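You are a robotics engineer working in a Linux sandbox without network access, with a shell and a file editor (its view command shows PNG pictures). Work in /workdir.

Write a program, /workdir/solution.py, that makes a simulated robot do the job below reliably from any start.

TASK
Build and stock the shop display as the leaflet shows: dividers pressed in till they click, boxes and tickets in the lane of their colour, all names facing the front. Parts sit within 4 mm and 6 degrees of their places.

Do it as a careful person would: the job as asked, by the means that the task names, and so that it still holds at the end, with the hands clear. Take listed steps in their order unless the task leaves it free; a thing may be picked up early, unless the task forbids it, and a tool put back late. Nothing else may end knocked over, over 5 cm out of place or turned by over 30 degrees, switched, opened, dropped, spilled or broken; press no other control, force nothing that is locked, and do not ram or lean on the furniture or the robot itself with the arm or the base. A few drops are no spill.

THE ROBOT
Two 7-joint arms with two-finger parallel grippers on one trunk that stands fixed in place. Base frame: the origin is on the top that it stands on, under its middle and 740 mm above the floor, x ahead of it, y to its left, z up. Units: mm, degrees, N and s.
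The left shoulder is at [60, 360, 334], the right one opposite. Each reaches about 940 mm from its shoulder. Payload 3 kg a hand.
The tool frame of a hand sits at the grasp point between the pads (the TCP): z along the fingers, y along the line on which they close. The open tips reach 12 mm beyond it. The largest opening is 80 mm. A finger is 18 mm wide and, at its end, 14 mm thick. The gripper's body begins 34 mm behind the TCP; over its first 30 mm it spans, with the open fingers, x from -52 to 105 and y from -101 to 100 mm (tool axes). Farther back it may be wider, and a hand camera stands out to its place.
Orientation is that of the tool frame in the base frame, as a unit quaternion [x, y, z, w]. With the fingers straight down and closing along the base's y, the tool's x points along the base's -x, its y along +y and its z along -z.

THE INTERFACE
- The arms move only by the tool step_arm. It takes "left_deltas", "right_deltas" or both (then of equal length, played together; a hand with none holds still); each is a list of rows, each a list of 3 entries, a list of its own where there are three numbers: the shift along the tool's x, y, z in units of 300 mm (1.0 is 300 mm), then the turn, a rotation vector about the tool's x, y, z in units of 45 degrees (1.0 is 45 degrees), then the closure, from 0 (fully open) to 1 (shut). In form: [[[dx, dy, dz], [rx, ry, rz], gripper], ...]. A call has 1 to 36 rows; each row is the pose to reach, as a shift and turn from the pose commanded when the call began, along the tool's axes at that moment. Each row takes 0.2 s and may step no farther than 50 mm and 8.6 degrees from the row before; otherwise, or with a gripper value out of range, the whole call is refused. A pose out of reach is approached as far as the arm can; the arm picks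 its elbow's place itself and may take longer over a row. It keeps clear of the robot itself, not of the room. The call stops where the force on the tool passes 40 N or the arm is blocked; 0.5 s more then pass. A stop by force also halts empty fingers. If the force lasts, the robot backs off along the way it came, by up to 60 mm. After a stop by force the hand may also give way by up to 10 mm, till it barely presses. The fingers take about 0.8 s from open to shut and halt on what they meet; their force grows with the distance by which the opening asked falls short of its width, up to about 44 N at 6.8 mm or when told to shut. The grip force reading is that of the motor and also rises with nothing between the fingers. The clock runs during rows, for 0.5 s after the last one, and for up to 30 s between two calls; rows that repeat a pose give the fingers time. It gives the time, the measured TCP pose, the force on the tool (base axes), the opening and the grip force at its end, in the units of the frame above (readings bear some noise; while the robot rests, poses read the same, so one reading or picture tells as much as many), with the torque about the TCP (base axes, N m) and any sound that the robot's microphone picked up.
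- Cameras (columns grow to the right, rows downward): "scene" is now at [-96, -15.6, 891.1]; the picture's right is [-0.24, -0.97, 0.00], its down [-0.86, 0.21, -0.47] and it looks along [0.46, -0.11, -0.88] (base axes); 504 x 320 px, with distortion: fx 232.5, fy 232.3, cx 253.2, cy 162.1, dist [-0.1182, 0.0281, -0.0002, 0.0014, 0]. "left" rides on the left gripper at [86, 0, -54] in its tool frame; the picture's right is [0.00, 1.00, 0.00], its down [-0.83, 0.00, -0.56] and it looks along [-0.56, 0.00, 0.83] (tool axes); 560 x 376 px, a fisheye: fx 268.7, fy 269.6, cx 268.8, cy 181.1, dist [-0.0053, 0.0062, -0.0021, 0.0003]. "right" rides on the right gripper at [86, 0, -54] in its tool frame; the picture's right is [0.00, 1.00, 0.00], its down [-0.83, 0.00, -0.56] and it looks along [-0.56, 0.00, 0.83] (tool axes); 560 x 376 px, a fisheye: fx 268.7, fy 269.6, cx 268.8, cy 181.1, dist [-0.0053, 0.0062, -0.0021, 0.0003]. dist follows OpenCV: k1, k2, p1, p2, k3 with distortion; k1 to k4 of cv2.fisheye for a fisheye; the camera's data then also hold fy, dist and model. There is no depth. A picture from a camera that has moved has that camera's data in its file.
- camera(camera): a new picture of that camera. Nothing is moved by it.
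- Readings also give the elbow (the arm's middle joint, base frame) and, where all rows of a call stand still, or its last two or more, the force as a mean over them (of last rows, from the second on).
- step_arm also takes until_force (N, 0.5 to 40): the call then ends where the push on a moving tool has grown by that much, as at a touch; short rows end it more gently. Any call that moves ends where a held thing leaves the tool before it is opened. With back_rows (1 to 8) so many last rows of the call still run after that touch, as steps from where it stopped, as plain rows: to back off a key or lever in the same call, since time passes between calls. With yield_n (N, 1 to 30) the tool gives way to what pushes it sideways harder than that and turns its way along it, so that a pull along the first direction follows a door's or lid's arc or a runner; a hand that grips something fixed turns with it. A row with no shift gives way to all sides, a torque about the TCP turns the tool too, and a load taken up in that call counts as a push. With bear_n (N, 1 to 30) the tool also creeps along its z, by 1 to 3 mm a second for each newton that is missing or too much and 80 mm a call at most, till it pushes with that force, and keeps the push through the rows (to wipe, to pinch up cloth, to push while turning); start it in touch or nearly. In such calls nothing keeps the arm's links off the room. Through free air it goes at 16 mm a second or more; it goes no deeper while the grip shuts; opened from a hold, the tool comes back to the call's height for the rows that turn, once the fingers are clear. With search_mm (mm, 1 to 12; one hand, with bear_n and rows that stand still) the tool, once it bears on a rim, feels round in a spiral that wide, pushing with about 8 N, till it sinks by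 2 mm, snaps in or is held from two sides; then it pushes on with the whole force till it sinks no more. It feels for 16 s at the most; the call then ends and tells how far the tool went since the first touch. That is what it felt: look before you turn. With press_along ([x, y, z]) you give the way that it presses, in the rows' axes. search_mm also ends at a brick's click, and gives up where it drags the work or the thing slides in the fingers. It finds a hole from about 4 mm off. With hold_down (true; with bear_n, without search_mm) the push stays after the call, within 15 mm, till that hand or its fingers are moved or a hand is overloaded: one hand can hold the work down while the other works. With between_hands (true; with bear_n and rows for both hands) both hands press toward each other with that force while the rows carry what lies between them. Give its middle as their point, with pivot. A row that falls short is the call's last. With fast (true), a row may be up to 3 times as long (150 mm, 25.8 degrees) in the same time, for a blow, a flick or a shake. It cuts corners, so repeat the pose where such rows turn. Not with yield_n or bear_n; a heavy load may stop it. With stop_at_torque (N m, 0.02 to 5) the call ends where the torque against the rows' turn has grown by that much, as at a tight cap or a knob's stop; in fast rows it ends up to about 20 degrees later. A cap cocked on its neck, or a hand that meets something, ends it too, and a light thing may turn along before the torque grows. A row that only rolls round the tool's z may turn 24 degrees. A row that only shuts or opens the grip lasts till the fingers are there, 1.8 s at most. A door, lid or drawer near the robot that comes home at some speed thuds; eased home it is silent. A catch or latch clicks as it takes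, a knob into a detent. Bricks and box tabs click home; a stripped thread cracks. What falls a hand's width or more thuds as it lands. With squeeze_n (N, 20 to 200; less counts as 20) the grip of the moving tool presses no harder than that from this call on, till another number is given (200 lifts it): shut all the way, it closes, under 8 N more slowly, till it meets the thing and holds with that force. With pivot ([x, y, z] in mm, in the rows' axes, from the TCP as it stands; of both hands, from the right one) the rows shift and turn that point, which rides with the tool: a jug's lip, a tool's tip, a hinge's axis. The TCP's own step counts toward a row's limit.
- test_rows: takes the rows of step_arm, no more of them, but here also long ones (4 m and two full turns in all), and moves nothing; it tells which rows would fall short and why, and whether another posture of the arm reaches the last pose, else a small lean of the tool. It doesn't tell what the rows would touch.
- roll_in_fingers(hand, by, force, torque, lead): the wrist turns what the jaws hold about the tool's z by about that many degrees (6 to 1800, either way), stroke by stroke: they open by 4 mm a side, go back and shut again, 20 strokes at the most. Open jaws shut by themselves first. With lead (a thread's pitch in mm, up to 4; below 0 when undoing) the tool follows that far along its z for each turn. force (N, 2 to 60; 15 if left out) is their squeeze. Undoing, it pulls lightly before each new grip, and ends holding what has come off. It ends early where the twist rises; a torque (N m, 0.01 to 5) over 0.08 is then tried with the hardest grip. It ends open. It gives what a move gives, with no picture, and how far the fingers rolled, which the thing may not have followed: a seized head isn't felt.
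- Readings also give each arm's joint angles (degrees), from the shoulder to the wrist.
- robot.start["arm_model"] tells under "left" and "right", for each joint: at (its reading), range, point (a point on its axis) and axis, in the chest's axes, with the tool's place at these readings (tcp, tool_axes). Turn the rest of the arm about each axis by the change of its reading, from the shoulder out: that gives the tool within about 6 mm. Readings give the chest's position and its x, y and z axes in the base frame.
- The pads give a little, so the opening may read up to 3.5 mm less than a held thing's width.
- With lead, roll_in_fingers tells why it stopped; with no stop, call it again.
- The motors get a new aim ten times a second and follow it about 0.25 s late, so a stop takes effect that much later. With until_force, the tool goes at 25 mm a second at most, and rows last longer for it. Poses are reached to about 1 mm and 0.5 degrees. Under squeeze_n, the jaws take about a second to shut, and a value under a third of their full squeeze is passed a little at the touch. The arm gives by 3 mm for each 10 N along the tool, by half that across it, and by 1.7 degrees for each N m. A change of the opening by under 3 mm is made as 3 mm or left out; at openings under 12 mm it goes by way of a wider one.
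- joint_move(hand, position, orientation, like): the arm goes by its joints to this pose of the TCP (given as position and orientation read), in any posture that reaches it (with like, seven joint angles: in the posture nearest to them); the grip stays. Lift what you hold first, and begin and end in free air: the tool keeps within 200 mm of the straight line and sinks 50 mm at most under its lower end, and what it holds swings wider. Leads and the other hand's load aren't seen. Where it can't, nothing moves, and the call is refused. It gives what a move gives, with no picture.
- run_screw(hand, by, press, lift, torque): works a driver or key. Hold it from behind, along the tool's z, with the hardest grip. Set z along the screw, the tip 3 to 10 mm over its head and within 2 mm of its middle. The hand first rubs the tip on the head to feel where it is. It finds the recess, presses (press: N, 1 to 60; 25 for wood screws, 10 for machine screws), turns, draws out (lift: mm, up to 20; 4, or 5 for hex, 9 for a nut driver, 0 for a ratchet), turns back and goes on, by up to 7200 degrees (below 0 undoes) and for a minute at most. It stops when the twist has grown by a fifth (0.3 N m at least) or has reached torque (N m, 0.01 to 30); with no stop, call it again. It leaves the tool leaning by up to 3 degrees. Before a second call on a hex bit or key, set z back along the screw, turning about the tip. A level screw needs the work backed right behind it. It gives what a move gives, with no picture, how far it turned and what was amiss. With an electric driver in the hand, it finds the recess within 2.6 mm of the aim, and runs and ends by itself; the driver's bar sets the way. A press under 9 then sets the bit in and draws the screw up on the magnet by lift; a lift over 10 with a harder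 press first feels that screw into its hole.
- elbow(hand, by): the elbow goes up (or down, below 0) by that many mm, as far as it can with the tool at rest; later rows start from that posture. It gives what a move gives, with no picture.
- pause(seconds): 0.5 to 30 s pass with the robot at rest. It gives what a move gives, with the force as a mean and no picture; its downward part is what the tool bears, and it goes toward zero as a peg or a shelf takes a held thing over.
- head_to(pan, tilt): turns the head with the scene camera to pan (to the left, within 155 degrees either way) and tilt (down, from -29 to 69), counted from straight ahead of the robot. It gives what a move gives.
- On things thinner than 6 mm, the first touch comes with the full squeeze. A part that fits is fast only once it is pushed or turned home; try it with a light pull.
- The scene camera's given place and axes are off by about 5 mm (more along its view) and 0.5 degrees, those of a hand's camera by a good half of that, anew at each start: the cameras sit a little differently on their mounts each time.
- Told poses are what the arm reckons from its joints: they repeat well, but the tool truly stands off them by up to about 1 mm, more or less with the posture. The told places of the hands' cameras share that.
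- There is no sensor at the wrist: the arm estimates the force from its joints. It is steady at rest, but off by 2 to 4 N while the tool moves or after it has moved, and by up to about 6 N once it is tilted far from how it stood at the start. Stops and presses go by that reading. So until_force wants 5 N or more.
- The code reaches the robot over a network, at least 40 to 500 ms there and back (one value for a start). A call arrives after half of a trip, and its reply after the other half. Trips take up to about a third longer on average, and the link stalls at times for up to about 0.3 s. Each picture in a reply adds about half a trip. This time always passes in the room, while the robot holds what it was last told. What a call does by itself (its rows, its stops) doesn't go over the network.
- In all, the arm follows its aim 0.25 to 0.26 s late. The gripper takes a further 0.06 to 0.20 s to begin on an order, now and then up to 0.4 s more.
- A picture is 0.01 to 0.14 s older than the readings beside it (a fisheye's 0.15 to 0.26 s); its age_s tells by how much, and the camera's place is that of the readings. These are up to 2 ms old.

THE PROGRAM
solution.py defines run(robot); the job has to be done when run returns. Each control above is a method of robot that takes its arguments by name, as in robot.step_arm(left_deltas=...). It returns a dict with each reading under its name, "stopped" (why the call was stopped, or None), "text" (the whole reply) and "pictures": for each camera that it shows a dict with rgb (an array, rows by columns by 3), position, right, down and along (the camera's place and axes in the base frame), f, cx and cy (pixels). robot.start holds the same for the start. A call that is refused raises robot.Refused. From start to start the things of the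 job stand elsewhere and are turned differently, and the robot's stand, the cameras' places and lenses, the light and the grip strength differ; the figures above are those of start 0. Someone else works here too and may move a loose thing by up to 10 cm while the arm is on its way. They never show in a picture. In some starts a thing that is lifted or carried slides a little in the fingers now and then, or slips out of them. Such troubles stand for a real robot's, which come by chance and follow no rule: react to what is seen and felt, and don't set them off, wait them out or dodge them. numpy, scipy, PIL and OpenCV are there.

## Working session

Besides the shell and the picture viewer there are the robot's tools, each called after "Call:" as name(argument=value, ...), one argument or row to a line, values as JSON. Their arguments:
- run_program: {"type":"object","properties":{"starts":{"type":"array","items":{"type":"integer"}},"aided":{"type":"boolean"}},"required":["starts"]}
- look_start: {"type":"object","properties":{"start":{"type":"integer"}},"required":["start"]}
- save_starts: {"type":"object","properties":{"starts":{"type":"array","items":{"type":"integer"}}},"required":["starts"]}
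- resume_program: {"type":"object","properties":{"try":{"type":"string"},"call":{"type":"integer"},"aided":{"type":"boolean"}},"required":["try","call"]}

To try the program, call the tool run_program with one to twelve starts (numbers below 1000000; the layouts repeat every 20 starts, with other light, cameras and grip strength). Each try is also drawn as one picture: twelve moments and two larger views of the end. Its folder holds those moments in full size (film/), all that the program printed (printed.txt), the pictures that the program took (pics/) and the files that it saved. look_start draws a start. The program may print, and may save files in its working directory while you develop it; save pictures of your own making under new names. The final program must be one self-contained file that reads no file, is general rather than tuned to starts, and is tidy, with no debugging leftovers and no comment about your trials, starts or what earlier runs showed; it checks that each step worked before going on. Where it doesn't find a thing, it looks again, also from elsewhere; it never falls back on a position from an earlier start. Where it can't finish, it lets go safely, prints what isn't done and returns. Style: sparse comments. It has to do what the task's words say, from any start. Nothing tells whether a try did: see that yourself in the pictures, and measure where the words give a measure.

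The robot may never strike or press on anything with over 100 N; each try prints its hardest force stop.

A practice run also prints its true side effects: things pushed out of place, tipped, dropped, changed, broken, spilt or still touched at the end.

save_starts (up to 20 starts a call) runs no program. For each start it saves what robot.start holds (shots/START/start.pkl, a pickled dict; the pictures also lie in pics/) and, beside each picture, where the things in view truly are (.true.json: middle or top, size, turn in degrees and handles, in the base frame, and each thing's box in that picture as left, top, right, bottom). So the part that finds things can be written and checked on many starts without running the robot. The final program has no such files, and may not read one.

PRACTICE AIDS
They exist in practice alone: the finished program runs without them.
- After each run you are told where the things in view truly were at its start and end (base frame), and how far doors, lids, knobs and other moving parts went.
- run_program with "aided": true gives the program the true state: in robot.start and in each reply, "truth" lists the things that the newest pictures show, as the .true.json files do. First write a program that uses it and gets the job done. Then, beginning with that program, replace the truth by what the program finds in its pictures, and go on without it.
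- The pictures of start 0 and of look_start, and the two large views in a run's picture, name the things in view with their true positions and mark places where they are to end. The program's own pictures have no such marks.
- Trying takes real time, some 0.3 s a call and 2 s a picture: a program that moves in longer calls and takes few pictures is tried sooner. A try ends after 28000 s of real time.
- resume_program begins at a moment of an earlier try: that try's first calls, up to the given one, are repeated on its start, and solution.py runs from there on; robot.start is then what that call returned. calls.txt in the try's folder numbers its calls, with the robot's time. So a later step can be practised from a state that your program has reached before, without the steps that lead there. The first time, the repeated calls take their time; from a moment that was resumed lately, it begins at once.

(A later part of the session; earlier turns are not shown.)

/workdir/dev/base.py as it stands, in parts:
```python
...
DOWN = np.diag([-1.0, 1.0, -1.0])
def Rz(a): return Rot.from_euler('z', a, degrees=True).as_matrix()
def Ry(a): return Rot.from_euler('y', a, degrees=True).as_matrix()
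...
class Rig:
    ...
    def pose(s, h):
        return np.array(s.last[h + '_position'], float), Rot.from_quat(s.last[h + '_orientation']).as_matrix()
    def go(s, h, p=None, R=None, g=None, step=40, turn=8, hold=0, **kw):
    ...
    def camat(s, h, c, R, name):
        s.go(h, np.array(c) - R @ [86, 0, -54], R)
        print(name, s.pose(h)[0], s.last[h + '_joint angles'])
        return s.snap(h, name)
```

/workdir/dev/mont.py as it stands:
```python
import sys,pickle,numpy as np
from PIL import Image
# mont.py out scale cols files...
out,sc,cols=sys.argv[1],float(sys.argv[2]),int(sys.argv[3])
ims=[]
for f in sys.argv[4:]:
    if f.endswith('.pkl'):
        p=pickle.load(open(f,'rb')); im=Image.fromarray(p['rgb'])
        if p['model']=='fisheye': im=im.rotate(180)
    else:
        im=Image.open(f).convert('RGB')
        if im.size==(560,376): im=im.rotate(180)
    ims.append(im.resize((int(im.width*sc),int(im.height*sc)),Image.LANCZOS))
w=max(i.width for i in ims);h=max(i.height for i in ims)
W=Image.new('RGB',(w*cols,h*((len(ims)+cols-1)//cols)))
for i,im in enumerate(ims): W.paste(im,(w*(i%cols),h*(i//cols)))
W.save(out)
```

View /workdir/pics/a.png

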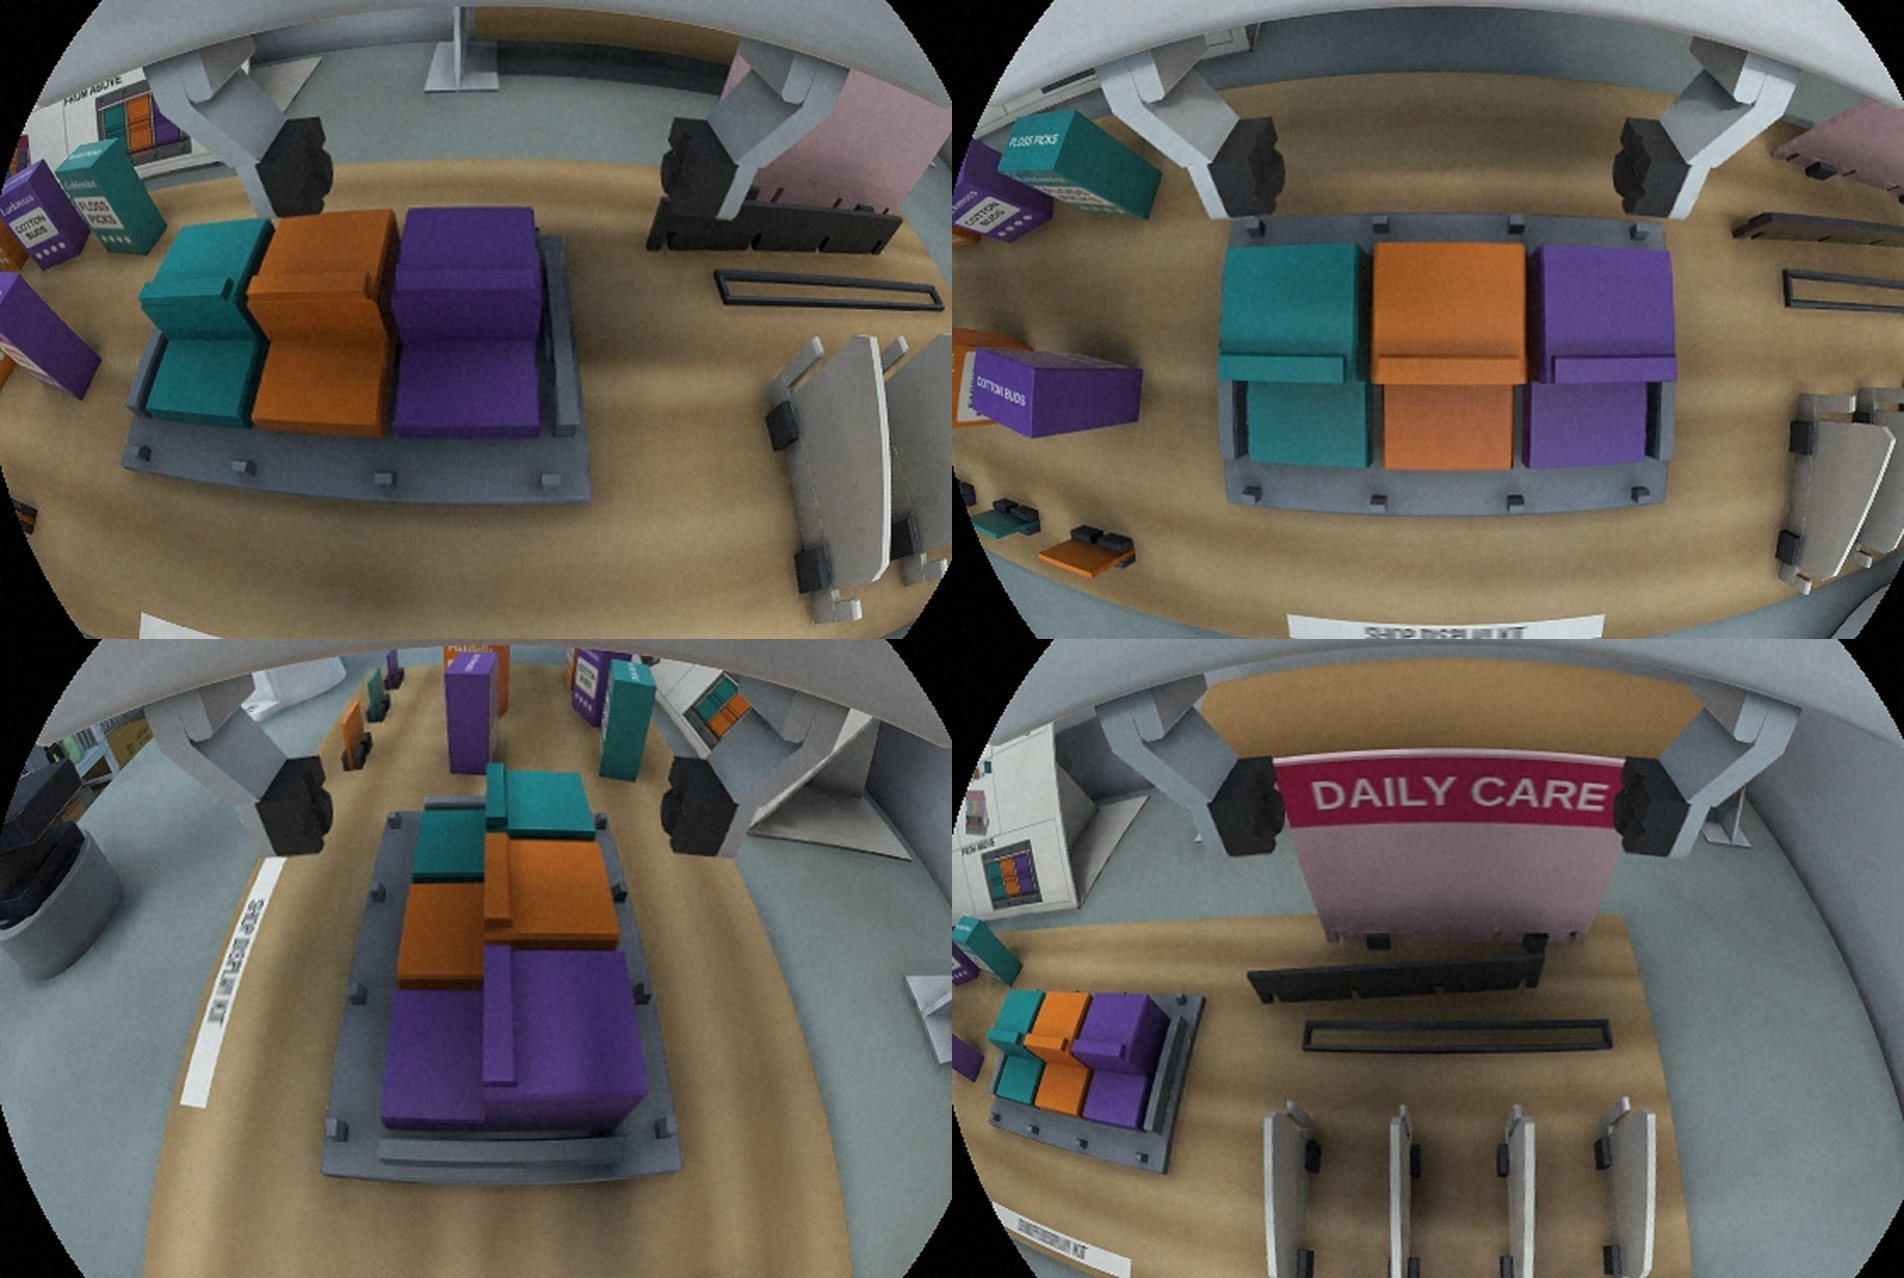

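View /workdir/pics/b.png

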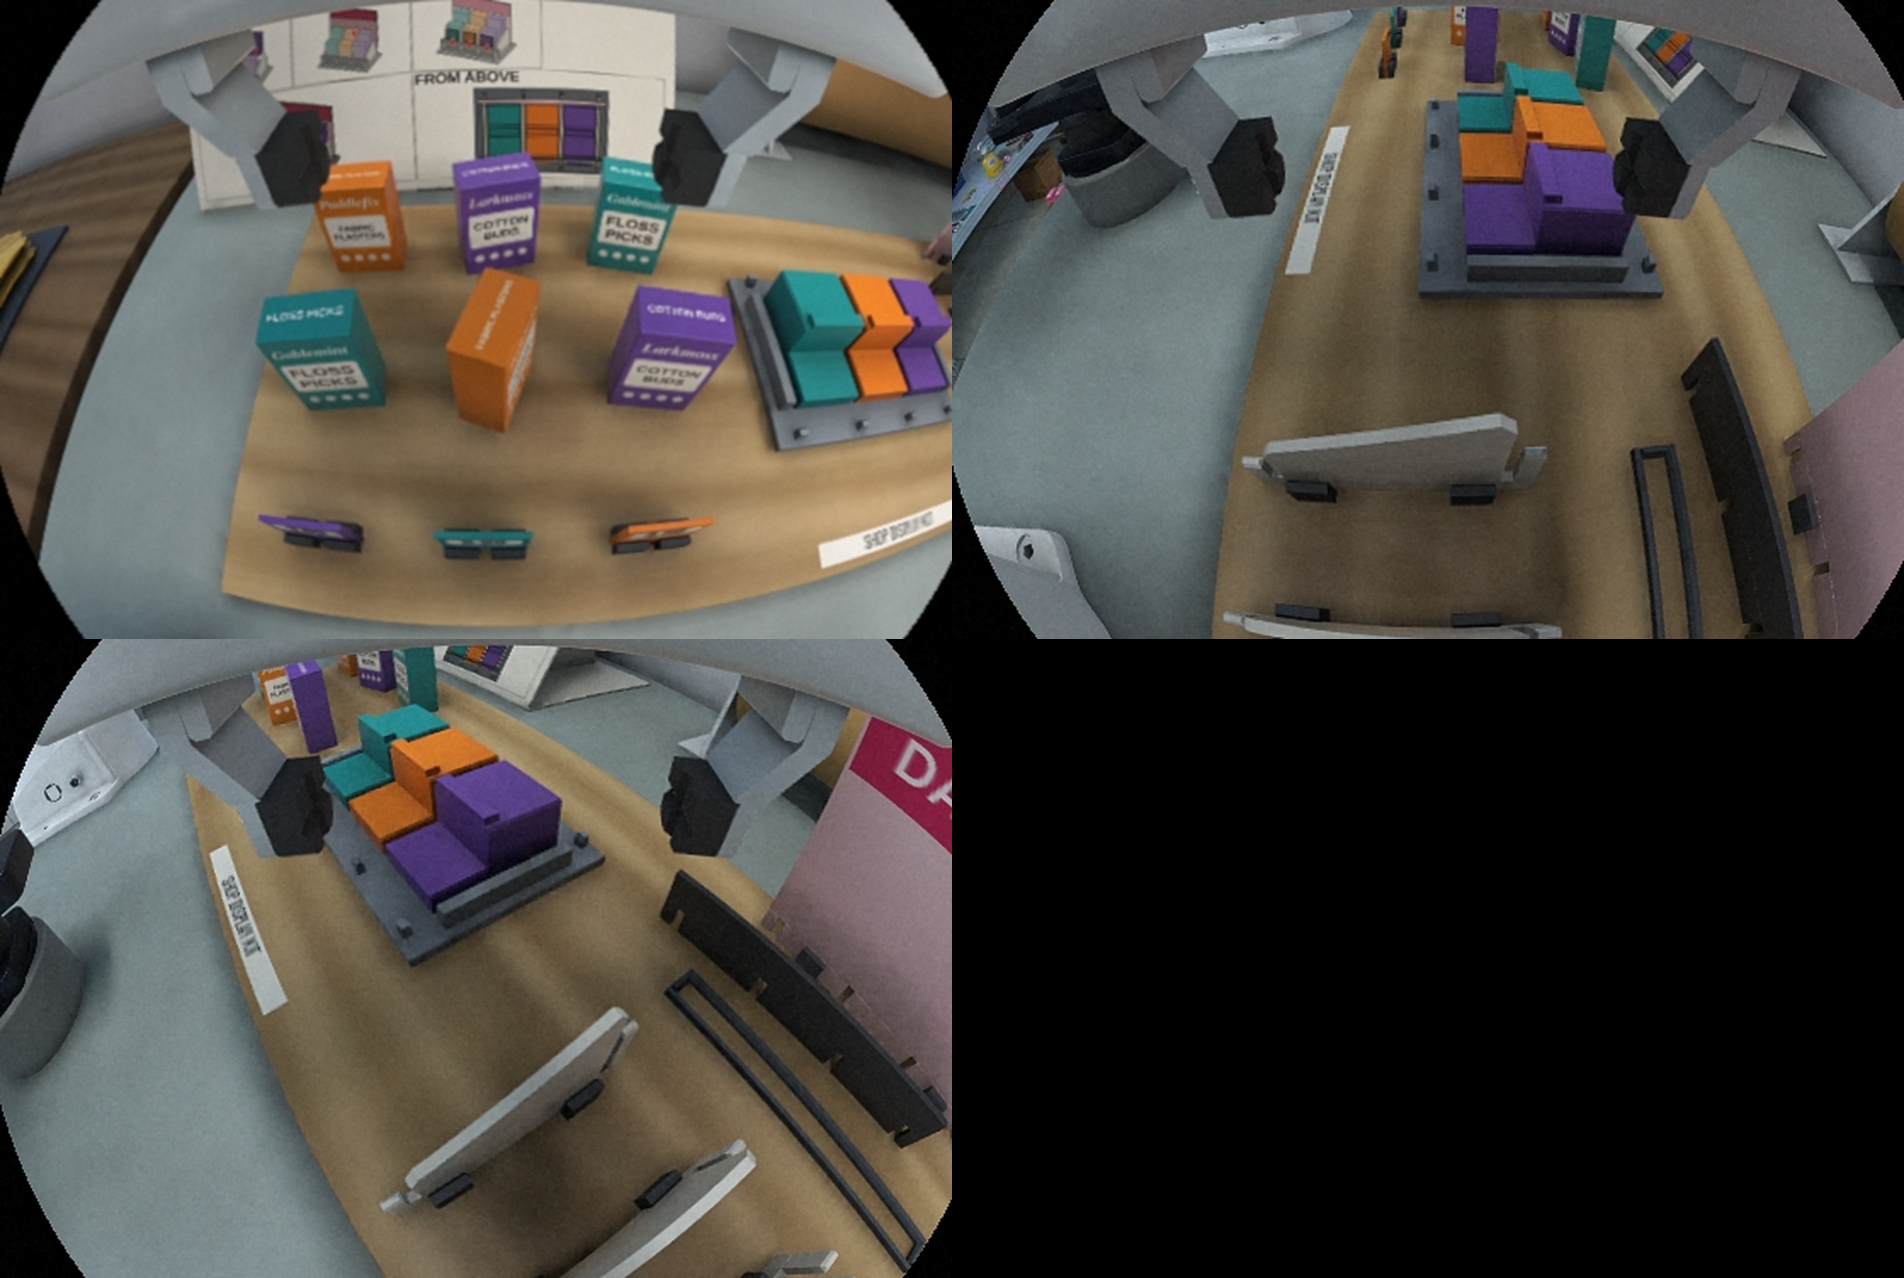

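View /workdir/runs/003_start0/film.png

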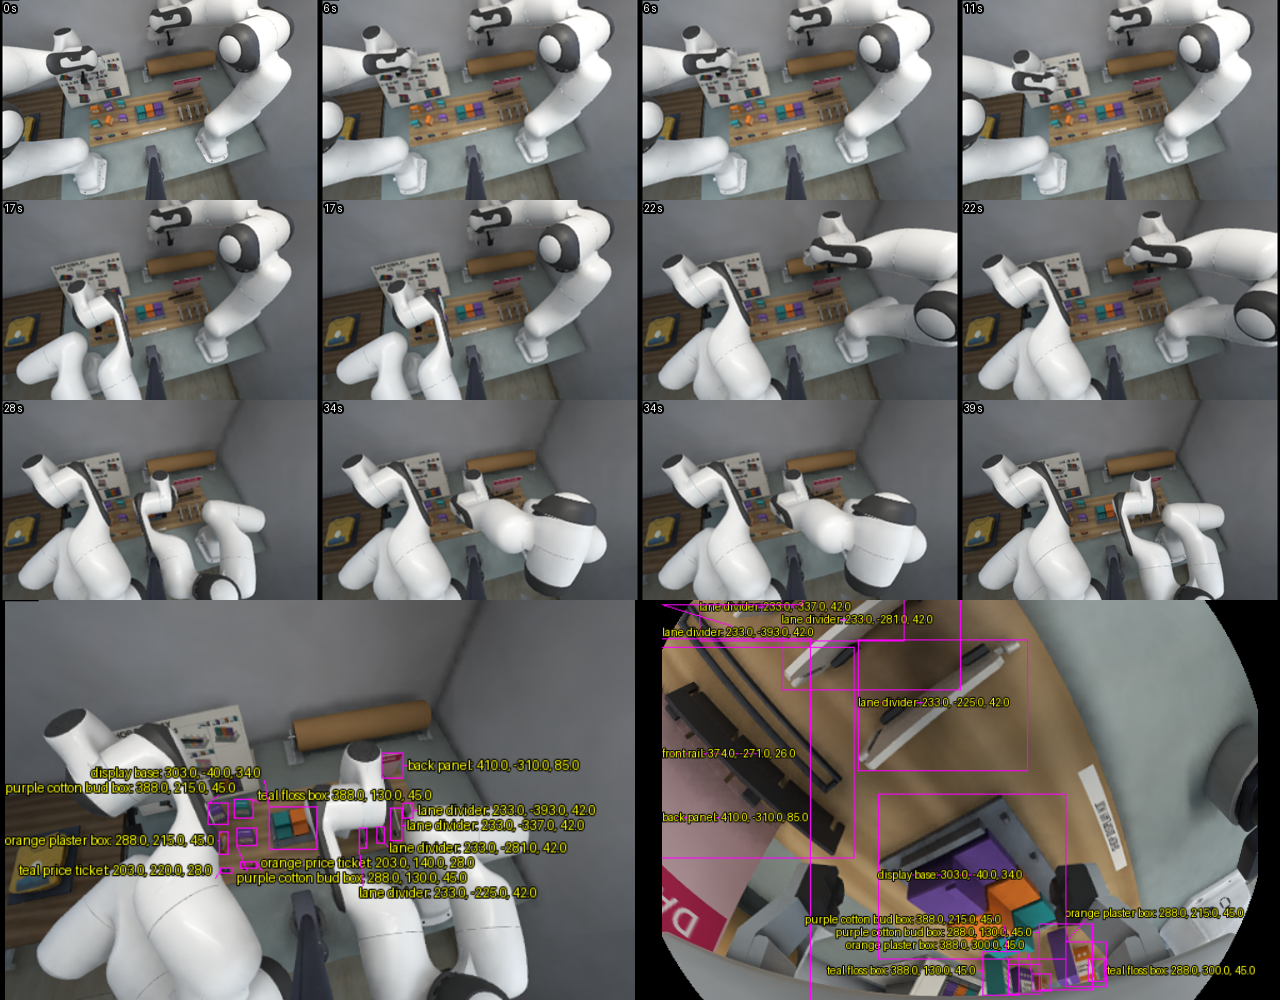

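```bash
cd /workdir; cat > dev/kin.py <<'E'
import numpy as np, pickle
from scipy.spatial.transform import Rotation as Rot
class Kin:
    def __init__(s, start, h):
        m = start['arm_model'][h]
        s.at = np.array(m['at']); s.rng = np.array(m['range'])
        C = np.array(start['chest axes']).T; c = np.array(start['chest position'])
        s.pt = np.array(m['point']) @ C.T + c; s.ax = np.array(m['axis']) @ C.T
        s.ax /= np.linalg.norm(s.ax, axis=1)[:, None]
        s.tcp = C @ np.array(m['tcp']) + c; s.R = C @ np.array(m['tool_axes']).T
    def fk(s, q):
        R = np.eye(3); t = np.zeros(3); P = []; A = []
        for i in range(7):
            P.append(R @ s.pt[i] + t); A.append(R @ s.ax[i])
            Ri = Rot.from_rotvec(s.ax[i] * np.radians(q[i] - s.at[i])).as_matrix()
            t = t + R @ (s.pt[i] - Ri @ s.pt[i]); R = R @ Ri
        return R @ s.tcp + t, R @ s.R, np.array(P), np.array(A)
    def ik(s, p, R, q0, margin=3, it=80):
        q = np.array(q0, float); lo, hi = s.rng[:, 0] + margin, s.rng[:, 1] - margin
        for _ in range(it):
            pp, RR, P, A = s.fk(q)
            e = np.r_[p - pp, 200 * Rot.from_matrix(R @ RR.T).as_rotvec()]
            if np.linalg.norm(e) < 0.2: return q
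            J = np.vstack([np.cross(A, pp - P).T, 200 * A.T])
            for _ in range(3):
                dq = np.degrees(J.T @ np.linalg.solve(J @ J.T + 100 * np.eye(6), e))
                bad = ((q <= lo) & (dq < 0)) | ((q >= hi) & (dq > 0))
                if not bad.any(): break
                J[:, bad] = 0
            dq *= min(1, 15 / np.abs(dq).max())
            q = np.clip(q + dq, lo, hi)
        return None
E
cat > /tmp/t.py <<'E'
import sys; sys.path.insert(0,'/workdir/dev')
from kin import *; from base import *
st=pickle.load(open('shots/0/start.pkl','rb'))
K=Kin(st,'right'); KL=Kin(st,'left')
print(K.fk([-15.3, -92.0, 89.7, 173.7, 90.0, 92.3, -98.7])[0], KL.fk([-20.7, -98.9, 76.7, 174.0, 77.3, 100.4, -14.9])[0])
print(pickle.load(open('runs/003_start0/base2.pkl','rb'))['truth'])
rng=np.random.default_rng(0)
np.set_printoptions(precision=0,suppress=True)
for p in ([233,-360,60],[233,-360,130],[233,-225,60],[283,-360,60]):
  for tilt in (0,10,20,30,40):
    R=Ry(tilt)@DOWN
    S=[]
    for k in range(12):
        q0=np.array([0,0,0,150,0,30,0]) if k==0 else rng.uniform(K.rng[:,0],K.rng[:,1])
        q=K.ik(np.array(p,float),R,q0)
        if q is not None: S.append(q)
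    S.sort(key=lambda q:abs(q[4]))
    print(p,tilt,len(S),S[:2])
E
python3 /tmp/t.py
```

```text
[ 255.08068836 -188.85780673  129.70054656] [260.69517273 214.72073865 182.03057556]
[{'name': 'front rail', 'centre': [374.0, -271.0, 26.0], 'size': [182.0, 11.0, 34.0], 'yaw': 94.0, 'tilt': 0, 'foot_top_z': [9.0, 43.0]}, {'name': 'back panel', 'centre': [410.0, -310.0, 85.0], 'size': [182.0, 4.0, 152.0], 'yaw': -90.0, 'tilt': 4, 'foot_top_z': [9.0, 161.0]}, {'name': 'teal floss box', 'centre': [288.0, 300.0, 45.0], 'size': [46.0, 26.0, 72.0], 'yaw': -84.0, 'tilt': 0, 'foot_top_z': [9.0, 81.0]}, {'name': 'teal floss box', 'centre': [388.0, 130.0, 45.0], 'size': [46.0, 26.0, 72.0], 'yaw': -100.0, 'tilt': 0, 'foot_top_z': [9.0, 81.0]}, {'name': 'teal price ticket', 'centre': [203.0, 220.0, 28.0], 'size': [40.0, 3.0, 38.0], 'yaw': -90.0, 'tilt': 0, 'foot_top_z': [9.0, 47.0]}, {'name': 'orange plaster box', 'centre': [288.0, 215.0, 45.0], 'size': [46.0, 26.0, 72.0], 'yaw': -20.0, 'tilt': 0, 'foot_top_z': [9.0, 81.0]}, {'name': 'orange plaster box', 'centre': [388.0, 300.0, 45.0], 'size': [46.0, 26.0, 72.0], 'yaw': -90.0, 'tilt': 0, 'foot_top_z': [9.0, 81.0]}, {'name': 'orange price ticket', 'centre': [203.0, 140.0, 28.0], 'size': [40.0, 3.0, 38.0], 'yaw': -90.0, 'tilt': 0, 'foot_top_z': [9.0, 47.0]}, {'name': 'purple cotton bud box', 'centre': [288.0, 130.0, 45.0], 'size': [46.0, 26.0, 72.0], 'yaw': -98.0, 'tilt': 0, 'foot_top_z': [9.0, 81.0]}, {'name': 'purple cotton bud box', 'centre': [388.0, 215.0, 45.0], 'size': [46.0, 26.0, 72.0], 'yaw': -76.0, 'tilt': 0, 'foot_top_z': [9.0, 81.0]}, {'name': 'purple price ticket', 'centre': [203.0, 300.0, 28.0], 'size': [40.0, 3.0, 38.0], 'yaw': -90.0, 'tilt': 0, 'foot_top_z': [9.0, 47.0]}, {'name': 'lane divider', 'centre': [233.0, -225.0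, 42.0], 'size': [4.0, 104.0, 66.0], 'yaw': -90.0, 'tilt': 0, 'foot_top_z': [9.0, 75.0]}, {'name': 'lane divider', 'centre': [233.0, -281.0, 42.0], 'size': [4.0, 104.0, 66.0], 'yaw': -90.0, 'tilt': 0, 'foot_top_z': [9.0, 75.0]}, {'name': 'lane divider', 'centre': [233.0, -337.0, 42.0], 'size': [4.0, 104.0, 66.0], 'yaw': -90.0, 'tilt': 0, 'foot_top_z': [9.0, 75.0]}, {'name': 'lane divider', 'centre': [233.0, -393.0, 42.0], 'size': [4.0, 104.0, 66.0], 'yaw': -90.0, 'tilt': 0, 'foot_top_z': [9.0, 75.0]}, {'name': 'display base', 'centre': [303.0, -40.0, 34.0], 'size': [192.0, 124.0, 50.0], 'yaw': -90.0, 'tilt': 0, 'foot_top_z': [9.0, 59.0]}]
[233, -360, 60] 0 4 [array([  26.,    7.,  -46.,  170., -135.,   -7.,  116.]), array([  26.,    7.,  -46.,  170., -135.,   -7.,  116.])]
[233, -360, 60] 10 1 [array([ -45.,   21.,   57.,  163.,  134.,  -22., -122.])]
[233, -360, 60] 20 2 [array([ -33.,   27.,   40.,  153.,  150.,  -30., -144.]), array([  24.,   25.,  -29.,  152., -159.,  -29., -206.])]
[233, -360, 60] 30 3 [array([105.,  35., -82., 171.,  54.,  56., -37.]), array([-118.,   96.,   73.,  167.,  -84.,  111.,   54.])]
[233, -360, 60] 40 5 [array([ -0.,   4.,  -0., 168.,  -0.,  48.,   0.]), array([ 42.,   5., -40., 168.,   5.,  48.,  -4.])]
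[233, -360, 130] 0 0 []
[233, -360, 130] 10 0 []
[233, -360, 130] 20 0 []
[233, -360, 130] 30 4 [array([121.,  62., -99., 171.,  54.,  85., -43.]), array([ 59., -63., -81., 171., -54.,  85.,  44.])]
[233, -360, 130] 40 7 [array([  0., -14.,  -0., 169.,  -0.,  64.,  -0.]), array([ 51., -24., -59., 169., -20.,  68.,  17.])]
[233, -225, 60] 0 2 [array([-15.,  19.,  71., 168., 105., -19., -51.]), array([-161.,  -12., -151.,  158.,  150.,  -12., -103.])]
[233, -225, 60] 10 1 [array([  52.,   19.,  -29.,  153., -144.,  -23., -191.])]
[233, -225, 60] 20 9 [array([136.,  22., -88., 171.,  61.,  43., -12.]), array([136.,  22., -88., 171.,  61.,  43., -12.])]
[233, -225, 60] 30 7 [array([ 146.,   -3., -116.,  169.,   20.,   37.,   12.]), array([ 15.,   1.,  16., 169.,  24.,  38.,   9.])]
[233, -225, 60] 40 7 [array([ 15.,   7.,  12., 163.,  21.,  49.,   8.]), array([ 29.,   7.,  -2., 163.,  23.,  49.,   6.])]
[283, -360, 60] 0 5 [array([ 122.,  -24., -106.,  169.,  100.,  -24.,  -86.]), array([-51.,  18.,  68., 167., 109., -18., -93.])]
[283, -360, 60] 10 1 [array([  22.,   21.,  -28.,  150., -158.,  -24., -206.])]
[283, -360, 60] 20 4 [array([-79., -18.,  94., 171.,  40.,  35., -27.]), array([-66., -88., 103., 166.,  87.,  97., -53.])]
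[283, -360, 60] 30 6 [array([ -0.,   3.,  -0., 166.,  -0.,  41.,   0.]), array([-28.,   3.,  27., 166.,  -3.,  41.,   2.])]
[283, -360, 60] 40 8 [array([ -0.,   9.,  -0., 160.,  -0.,  52.,   0.]), array([-32.,  10.,  29., 159.,  -7.,  52.,   5.])]/workdir/dev/kin.py:30: RuntimeWarning: divide by zero encountered in scalar divide
  dq *= min(1, 15 / np.abs(dq).max())
```

```bash
cd /workdir; cat > /tmp/t.py <<'E'
from PIL import Image
W=Image.new('RGB',(10*180,4*200))
for s in range(20):
    for j,h in enumerate(('left','right')):
        im=Image.open(f'shots/{s}/pics/000_{h}.png').crop((100,235,190,335)).resize((180,200),Image.LANCZOS)
        W.paste(im,(180*(s%10),200*(2*(s//10)+j)))
W.save('pics/a.png')
import pickle
for s in range(0,20,3):
    p=pickle.load(open(f'shots/{s}/start.pkl','rb'))['pictures']
    print([(p[h]['f'],p[h]['cx'],p[h]['cy'],p[h]['dist'].tolist(),p[h]['age_s']) for h in p])
E
python3 /tmp/t.py
```

```text
[(232.5, 253.2, 162.1, [-0.1182, 0.0281, -0.0002, 0.0014, 0.0], 0.093), (268.7, 268.8, 181.1, [-0.0053, 0.0062, -0.0021, 0.0003], 0.203), (268.7, 268.8, 181.1, [-0.0053, 0.0062, -0.0021, 0.0003], 0.182)]
[(269.3, 253.2, 162.1, [-0.1182, 0.0281, -0.0002, 0.0014, 0.0], 0.017), (268.7, 268.8, 181.1, [-0.0053, 0.0062, -0.0021, 0.0003], 0.192), (268.7, 268.8, 181.1, [-0.0053, 0.0062, -0.0021, 0.0003], 0.182)]
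[(296.4, 253.2, 162.1, [-0.1182, 0.0281, -0.0002, 0.0014, 0.0], 0.106), (268.7, 268.8, 181.1, [-0.0053, 0.0062, -0.0021, 0.0003], 0.178), (268.7, 268.8, 181.1, [-0.0053, 0.0062, -0.0021, 0.0003], 0.211)]
[(230.9, 253.2, 162.1, [-0.1182, 0.0281, -0.0002, 0.0014, 0.0], 0.02), (268.7, 268.8, 181.1, [-0.0053, 0.0062, -0.0021, 0.0003], 0.2), (268.7, 268.8, 181.1, [-0.0053, 0.0062, -0.0021, 0.0003], 0.2)]
[(257.8, 253.2, 162.1, [-0.1182, 0.0281, -0.0002, 0.0014, 0.0], 0.026), (268.7, 268.8, 181.1, [-0.0053, 0.0062, -0.0021, 0.0003], 0.176), (268.7, 268.8, 181.1, [-0.0053, 0.0062, -0.0021, 0.0003], 0.184)]
[(251.6, 253.2, 162.1, [-0.1182, 0.0281, -0.0002, 0.0014, 0.0], 0.027), (268.7, 268.8, 181.1, [-0.0053, 0.0062, -0.0021, 0.0003], 0.188), (268.7, 268.8, 181.1, [-0.0053, 0.0062, -0.0021, 0.0003], 0.243)]
[(291.6, 253.2, 162.1, [-0.1182, 0.0281, -0.0002, 0.0014, 0.0], 0.044), (268.7, 268.8, 181.1, [-0.0053, 0.0062, -0.0021, 0.0003], 0.178), (268.7, 268.8, 181.1, [-0.0053, 0.0062, -0.0021, 0.0003], 0.174)]
```

View /workdir/pics/a.png

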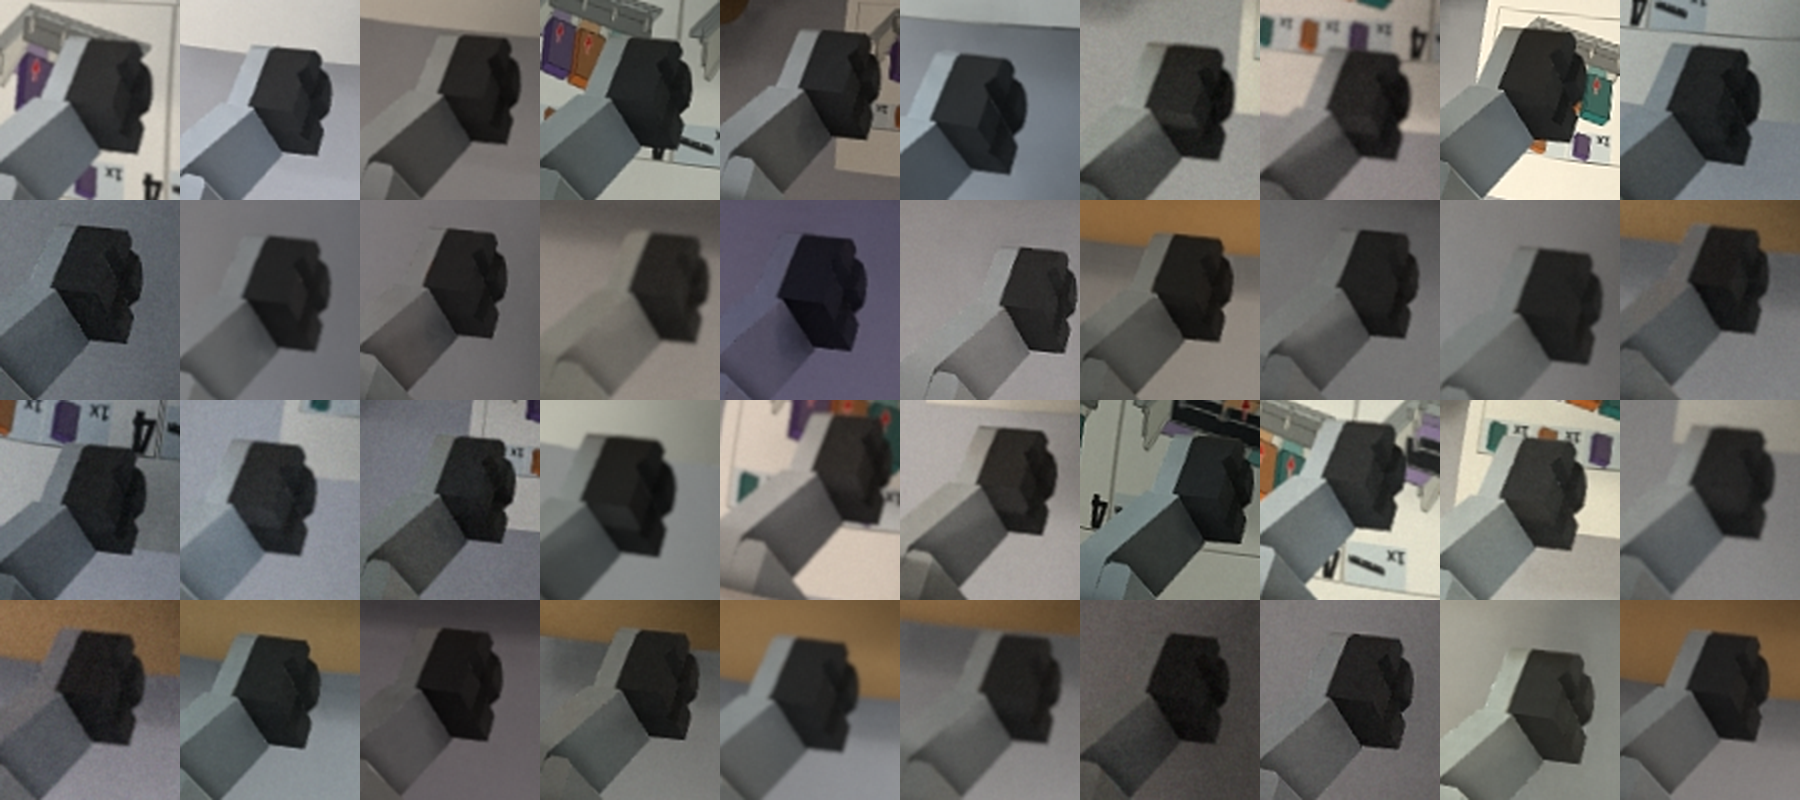

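```bash
cd /workdir; cat dev/base.py > solution.py; cat >> solution.py <<'E'

def view(g, h, name, at, yaw, down, dist):
    R = Rz(yaw) @ Ry(down - 56) @ DOWN
    c = np.array(at, float) - dist * (R @ [-0.56, 0, 0.83])
    p = c - R @ [86, 0, -54]
    p0, R0 = g.pose(h)
    g.go(h, [p0[0], p0[1], max(p0[2], 150)])
    g.go(h, [p[0], p[1], max(p[2], 150)], R)
    g.camat(h, c, R, name)

def run(robot):
    g = Rig(robot)
    g.go('right', [450, -560, 330], DOWN)
    g.go('left', [400, 200, 300], DOWN)
    B = np.array([353, 10, 30])
    view(g, 'left', 'b0', B, 0, 90, 150)
    view(g, 'left', 'b1', B, 0, 56, 150)
    view(g, 'left', 'b2', B + [0, 56, 0], 0, 40, 150)
    view(g, 'left', 'b3', B + [0, -56, 0], 0, 40, 150)
    view(g, 'left', 'b4', B + [-20, 28, 0], 0, 75, 135)
    view(g, 'left', 'b5', B + [-20, -84, 0], 0, 75, 135)
    view(g, 'left', 'b6', B + [0, 40, 0], -45, 50, 160)
    view(g, 'left', 'b7', B + [0, 60, 0], -90, 65, 160)
    view(g, 'left', 'b8', B + [0, -30, 0], -90, 60, 140)
    view(g, 'left', 'b9', B + [0, 0, 0], -135, 56, 160)
    view(g, 'left', 'b10', B + [20, 0, 0], -180, 50, 150)
    view(g, 'left', 'd0', [283, -175, 42], -90, 25, 135)
    view(g, 'left', 'd1', [283, -175, 42], -90, 55, 135)
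    view(g, 'left', 'd2', [283, -175, 42], -45, 40, 140)
    view(g, 'left', 'd3', [300, -175, 42], -135, 40, 140)
    view(g, 'left', 'r0', [390, -200, 26], -60, 45, 140)
    g.go('left', [350, 0, 250], DOWN)
    view(g, 'left', 't0', [253, 190, 28], 45, 50, 160)
    g.go('left', [400, 300, 300], DOWN)
    g.go('right', [400, -300, 300], DOWN)
    view(g, 'right', 'r1', [390, -260, 26], 0, 60, 170)
    view(g, 'right', 'r2', [400, -200, 26], 20, 60, 140)
E
```

```text
(no output)
```

Call:
run_program(
  starts=[8],
  aided=true,
)

```text
start 8: the program ran to its end; ended at 95 s after 81 calls; force stops 3, the hardest at 40 N; side effects: ld panel is still touched; picture: runs/004_start8/film.png
truly, at the start (base frame, mm): front rail middle [390.0, -260.0, 26.0], turned -90.0 degrees; back panel middle [460.0, -260.0, 85.0], turned -90.0 degrees; teal floss box middle [338.0, 350.0, 45.0], turned -84.0 degrees; teal floss box middle [456.0, 178.0, 45.0], turned 110.0 degrees; teal price ticket middle [253.0, 270.0, 28.0], turned -90.0 degrees; orange plaster box middle [338.0, 265.0, 45.0], turned -20.0 degrees; orange plaster box middle [438.0, 350.0, 45.0], turned -90.0 degrees; orange price ticket middle [253.0, 190.0, 28.0], turned -90.0 degrees; purple cotton bud box middle [351.0, 182.0, 45.0], turned 176.0 degrees; purple cotton bud box middle [438.0, 265.0, 45.0], turned -76.0 degrees; purple price ticket middle [253.0, 350.0, 28.0], turned -90.0 degrees; lane divider middle [283.0, -175.0, 42.0], turned -90.0 degrees; lane divider middle [283.0, -231.0, 42.0], turned -90.0 degrees; lane divider middle [283.0, -287.0, 42.0], turned -90.0 degrees; lane divider middle [283.0, -343.0, 42.0], turned -90.0 degrees; display leaflet middle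 [615.0, 350.0, 133.0], turned -92.0 degrees
truly, at the end (base frame, mm): front rail middle [390.0, -260.0, 26.0], turned -90.0 degrees; back panel middle [459.0, -260.0, 85.0], turned -90.0 degrees; teal floss box middle [338.0, 350.0, 45.0], turned -84.0 degrees; teal floss box middle [456.0, 178.0, 45.0], turned 110.0 degrees; teal price ticket middle [253.0, 270.0, 28.0], turned -90.0 degrees; orange plaster box middle [338.0, 265.0, 45.0], turned -20.0 degrees; orange plaster box middle [438.0, 350.0, 45.0], turned -90.0 degrees; orange price ticket middle [253.0, 190.0, 28.0], turned -90.0 degrees; purple cotton bud box middle [351.0, 182.0, 45.0], turned 176.0 degrees; purple cotton bud box middle [438.0, 265.0, 45.0], turned -76.0 degrees; purple price ticket middle [253.0, 350.0, 28.0], turned -90.0 degrees; lane divider middle [283.0, -175.0, 42.0], turned -90.0 degrees; lane divider middle [283.0, -231.0, 42.0], turned -90.0 degrees; lane divider middle [283.0, -287.0, 42.0], turned -90.0 degrees; lane divider middle [283.0, -343.0, 42.0], turned -90.0 degrees; display base middle [353.0, 10.0, 34.0], turned -90.0 degrees
STOP stopped in row 11 (right hand): the force on the tool passed its limit at 40 N (the readings are from after the stop); the commanded pose is now the measured one
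b0 [394.2   9.8  87.3] [18.8, 28.5, 21.1, 120.4, 12.9, 60.4, 30.8]
b1 [354.3   9.6 100.4] [27.6, 12.2, 20.6, 145.3, -9.9, 23.9, 56.8]
b2 [335.4  66.1  97.7] [18.6, 6.5, 22.5, 155.4, -64.6, 14.1, 103.1]
b3 [335.6 -46.9  98.7] [28.5, 16.9, 25.4, 139.9, -55.0, 24.3, 102.9]
b4 [361.   38.4  80.4] [9.8, 19.5, 32.1, 138.7, 3.7, 39.2, 38.7]
b5 [361.5 -75.   81.8] [18.3, 30.9, 33.2, 122.4, -2.6, 43.7, 51.3]
b6 [343.9  58.  107.9] [6.9, 5.6, 36.7, 156.9, -15.0, 13.0, 13.1]
b7 [352.1  60.6 108.5] [3.9, 9.4, 41.1, 147.5, -22.8, 34.2, -25.3]
b8 [352.2 -32.4  91.3] [13.6, 22.0, 37.5, 135.7, -29.6, 33.2, -14.7]
b9 [355.8  12.6 108.5] [-1.6, 15.3, 47.4, 144.9, -25.3, 26.9, -67.4]
b10 [378.1  10.6 100.4] [-7.4, 23.0, 50.7, 138.8, -25.7, 33.4, -115.7]
d0 [ 282.2 -153.    96.6] [25.6, 31.0, 40.8, 139.7, 18.0, -11.6, -51.2]
d1 [ 283.5 -183.9  100. ] [57.5, 27.0, 9.9, 119.8, -7.2, 32.7, -17.7]
d2 [ 276.7 -168.7  104.7] [74.4, 22.5, -7.4, 132.0, -16.7, 11.6, 38.9]
d3 [ 306.1 -168.8  103.8] [29.5, 29.6, 32.8, 123.5, 0.1, 27.3, -76.5]
STOP stopped in row 2 (left hand): the force on the tool passed its limit at 40 N (the readings are from after the stop); the commanded pose is now the measured one
r0 [ 389.1 -195.9  122. ] [53.3, 29.4, 6.0, 114.5, -6.4, 25.3, 3.8]
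t0 [243.8 180.7 148.6] [-7.6, -98.4, 88.3, 173.8, 85.1, 94.5, 43.3]
r1 [ 386.7 -260.3  113.4] [8.5, -4.9, 8.9, 164.1, 4.9, 24.8, 12.8]
STOP stopped in row 2 (right hand): the force on the tool passed its limit at 40 N (the readings are from after the stop); the commanded pose is now the measured one
r2 [ 413.2 -196.   127.5] [13.1, -1.1, 11.9, 155.7, 0.9, 29.2, 4.5]
```

```bash
cd /workdir; R=runs/004_start8; python3 dev/mont.py pics/a.png 1.7 2 $R/b0.pkl $R/b4.pkl $R/b7.pkl $R/b10.pkl;  python3 dev/mont.py pics/b.png 1.7 2 $R/d0.pkl $R/d2.pkl $R/r0.pkl $R/r1.pkl; python3 dev/mont.py pics/c.png 2 1 $R/film/01*.png
```

```text
(no output)
```

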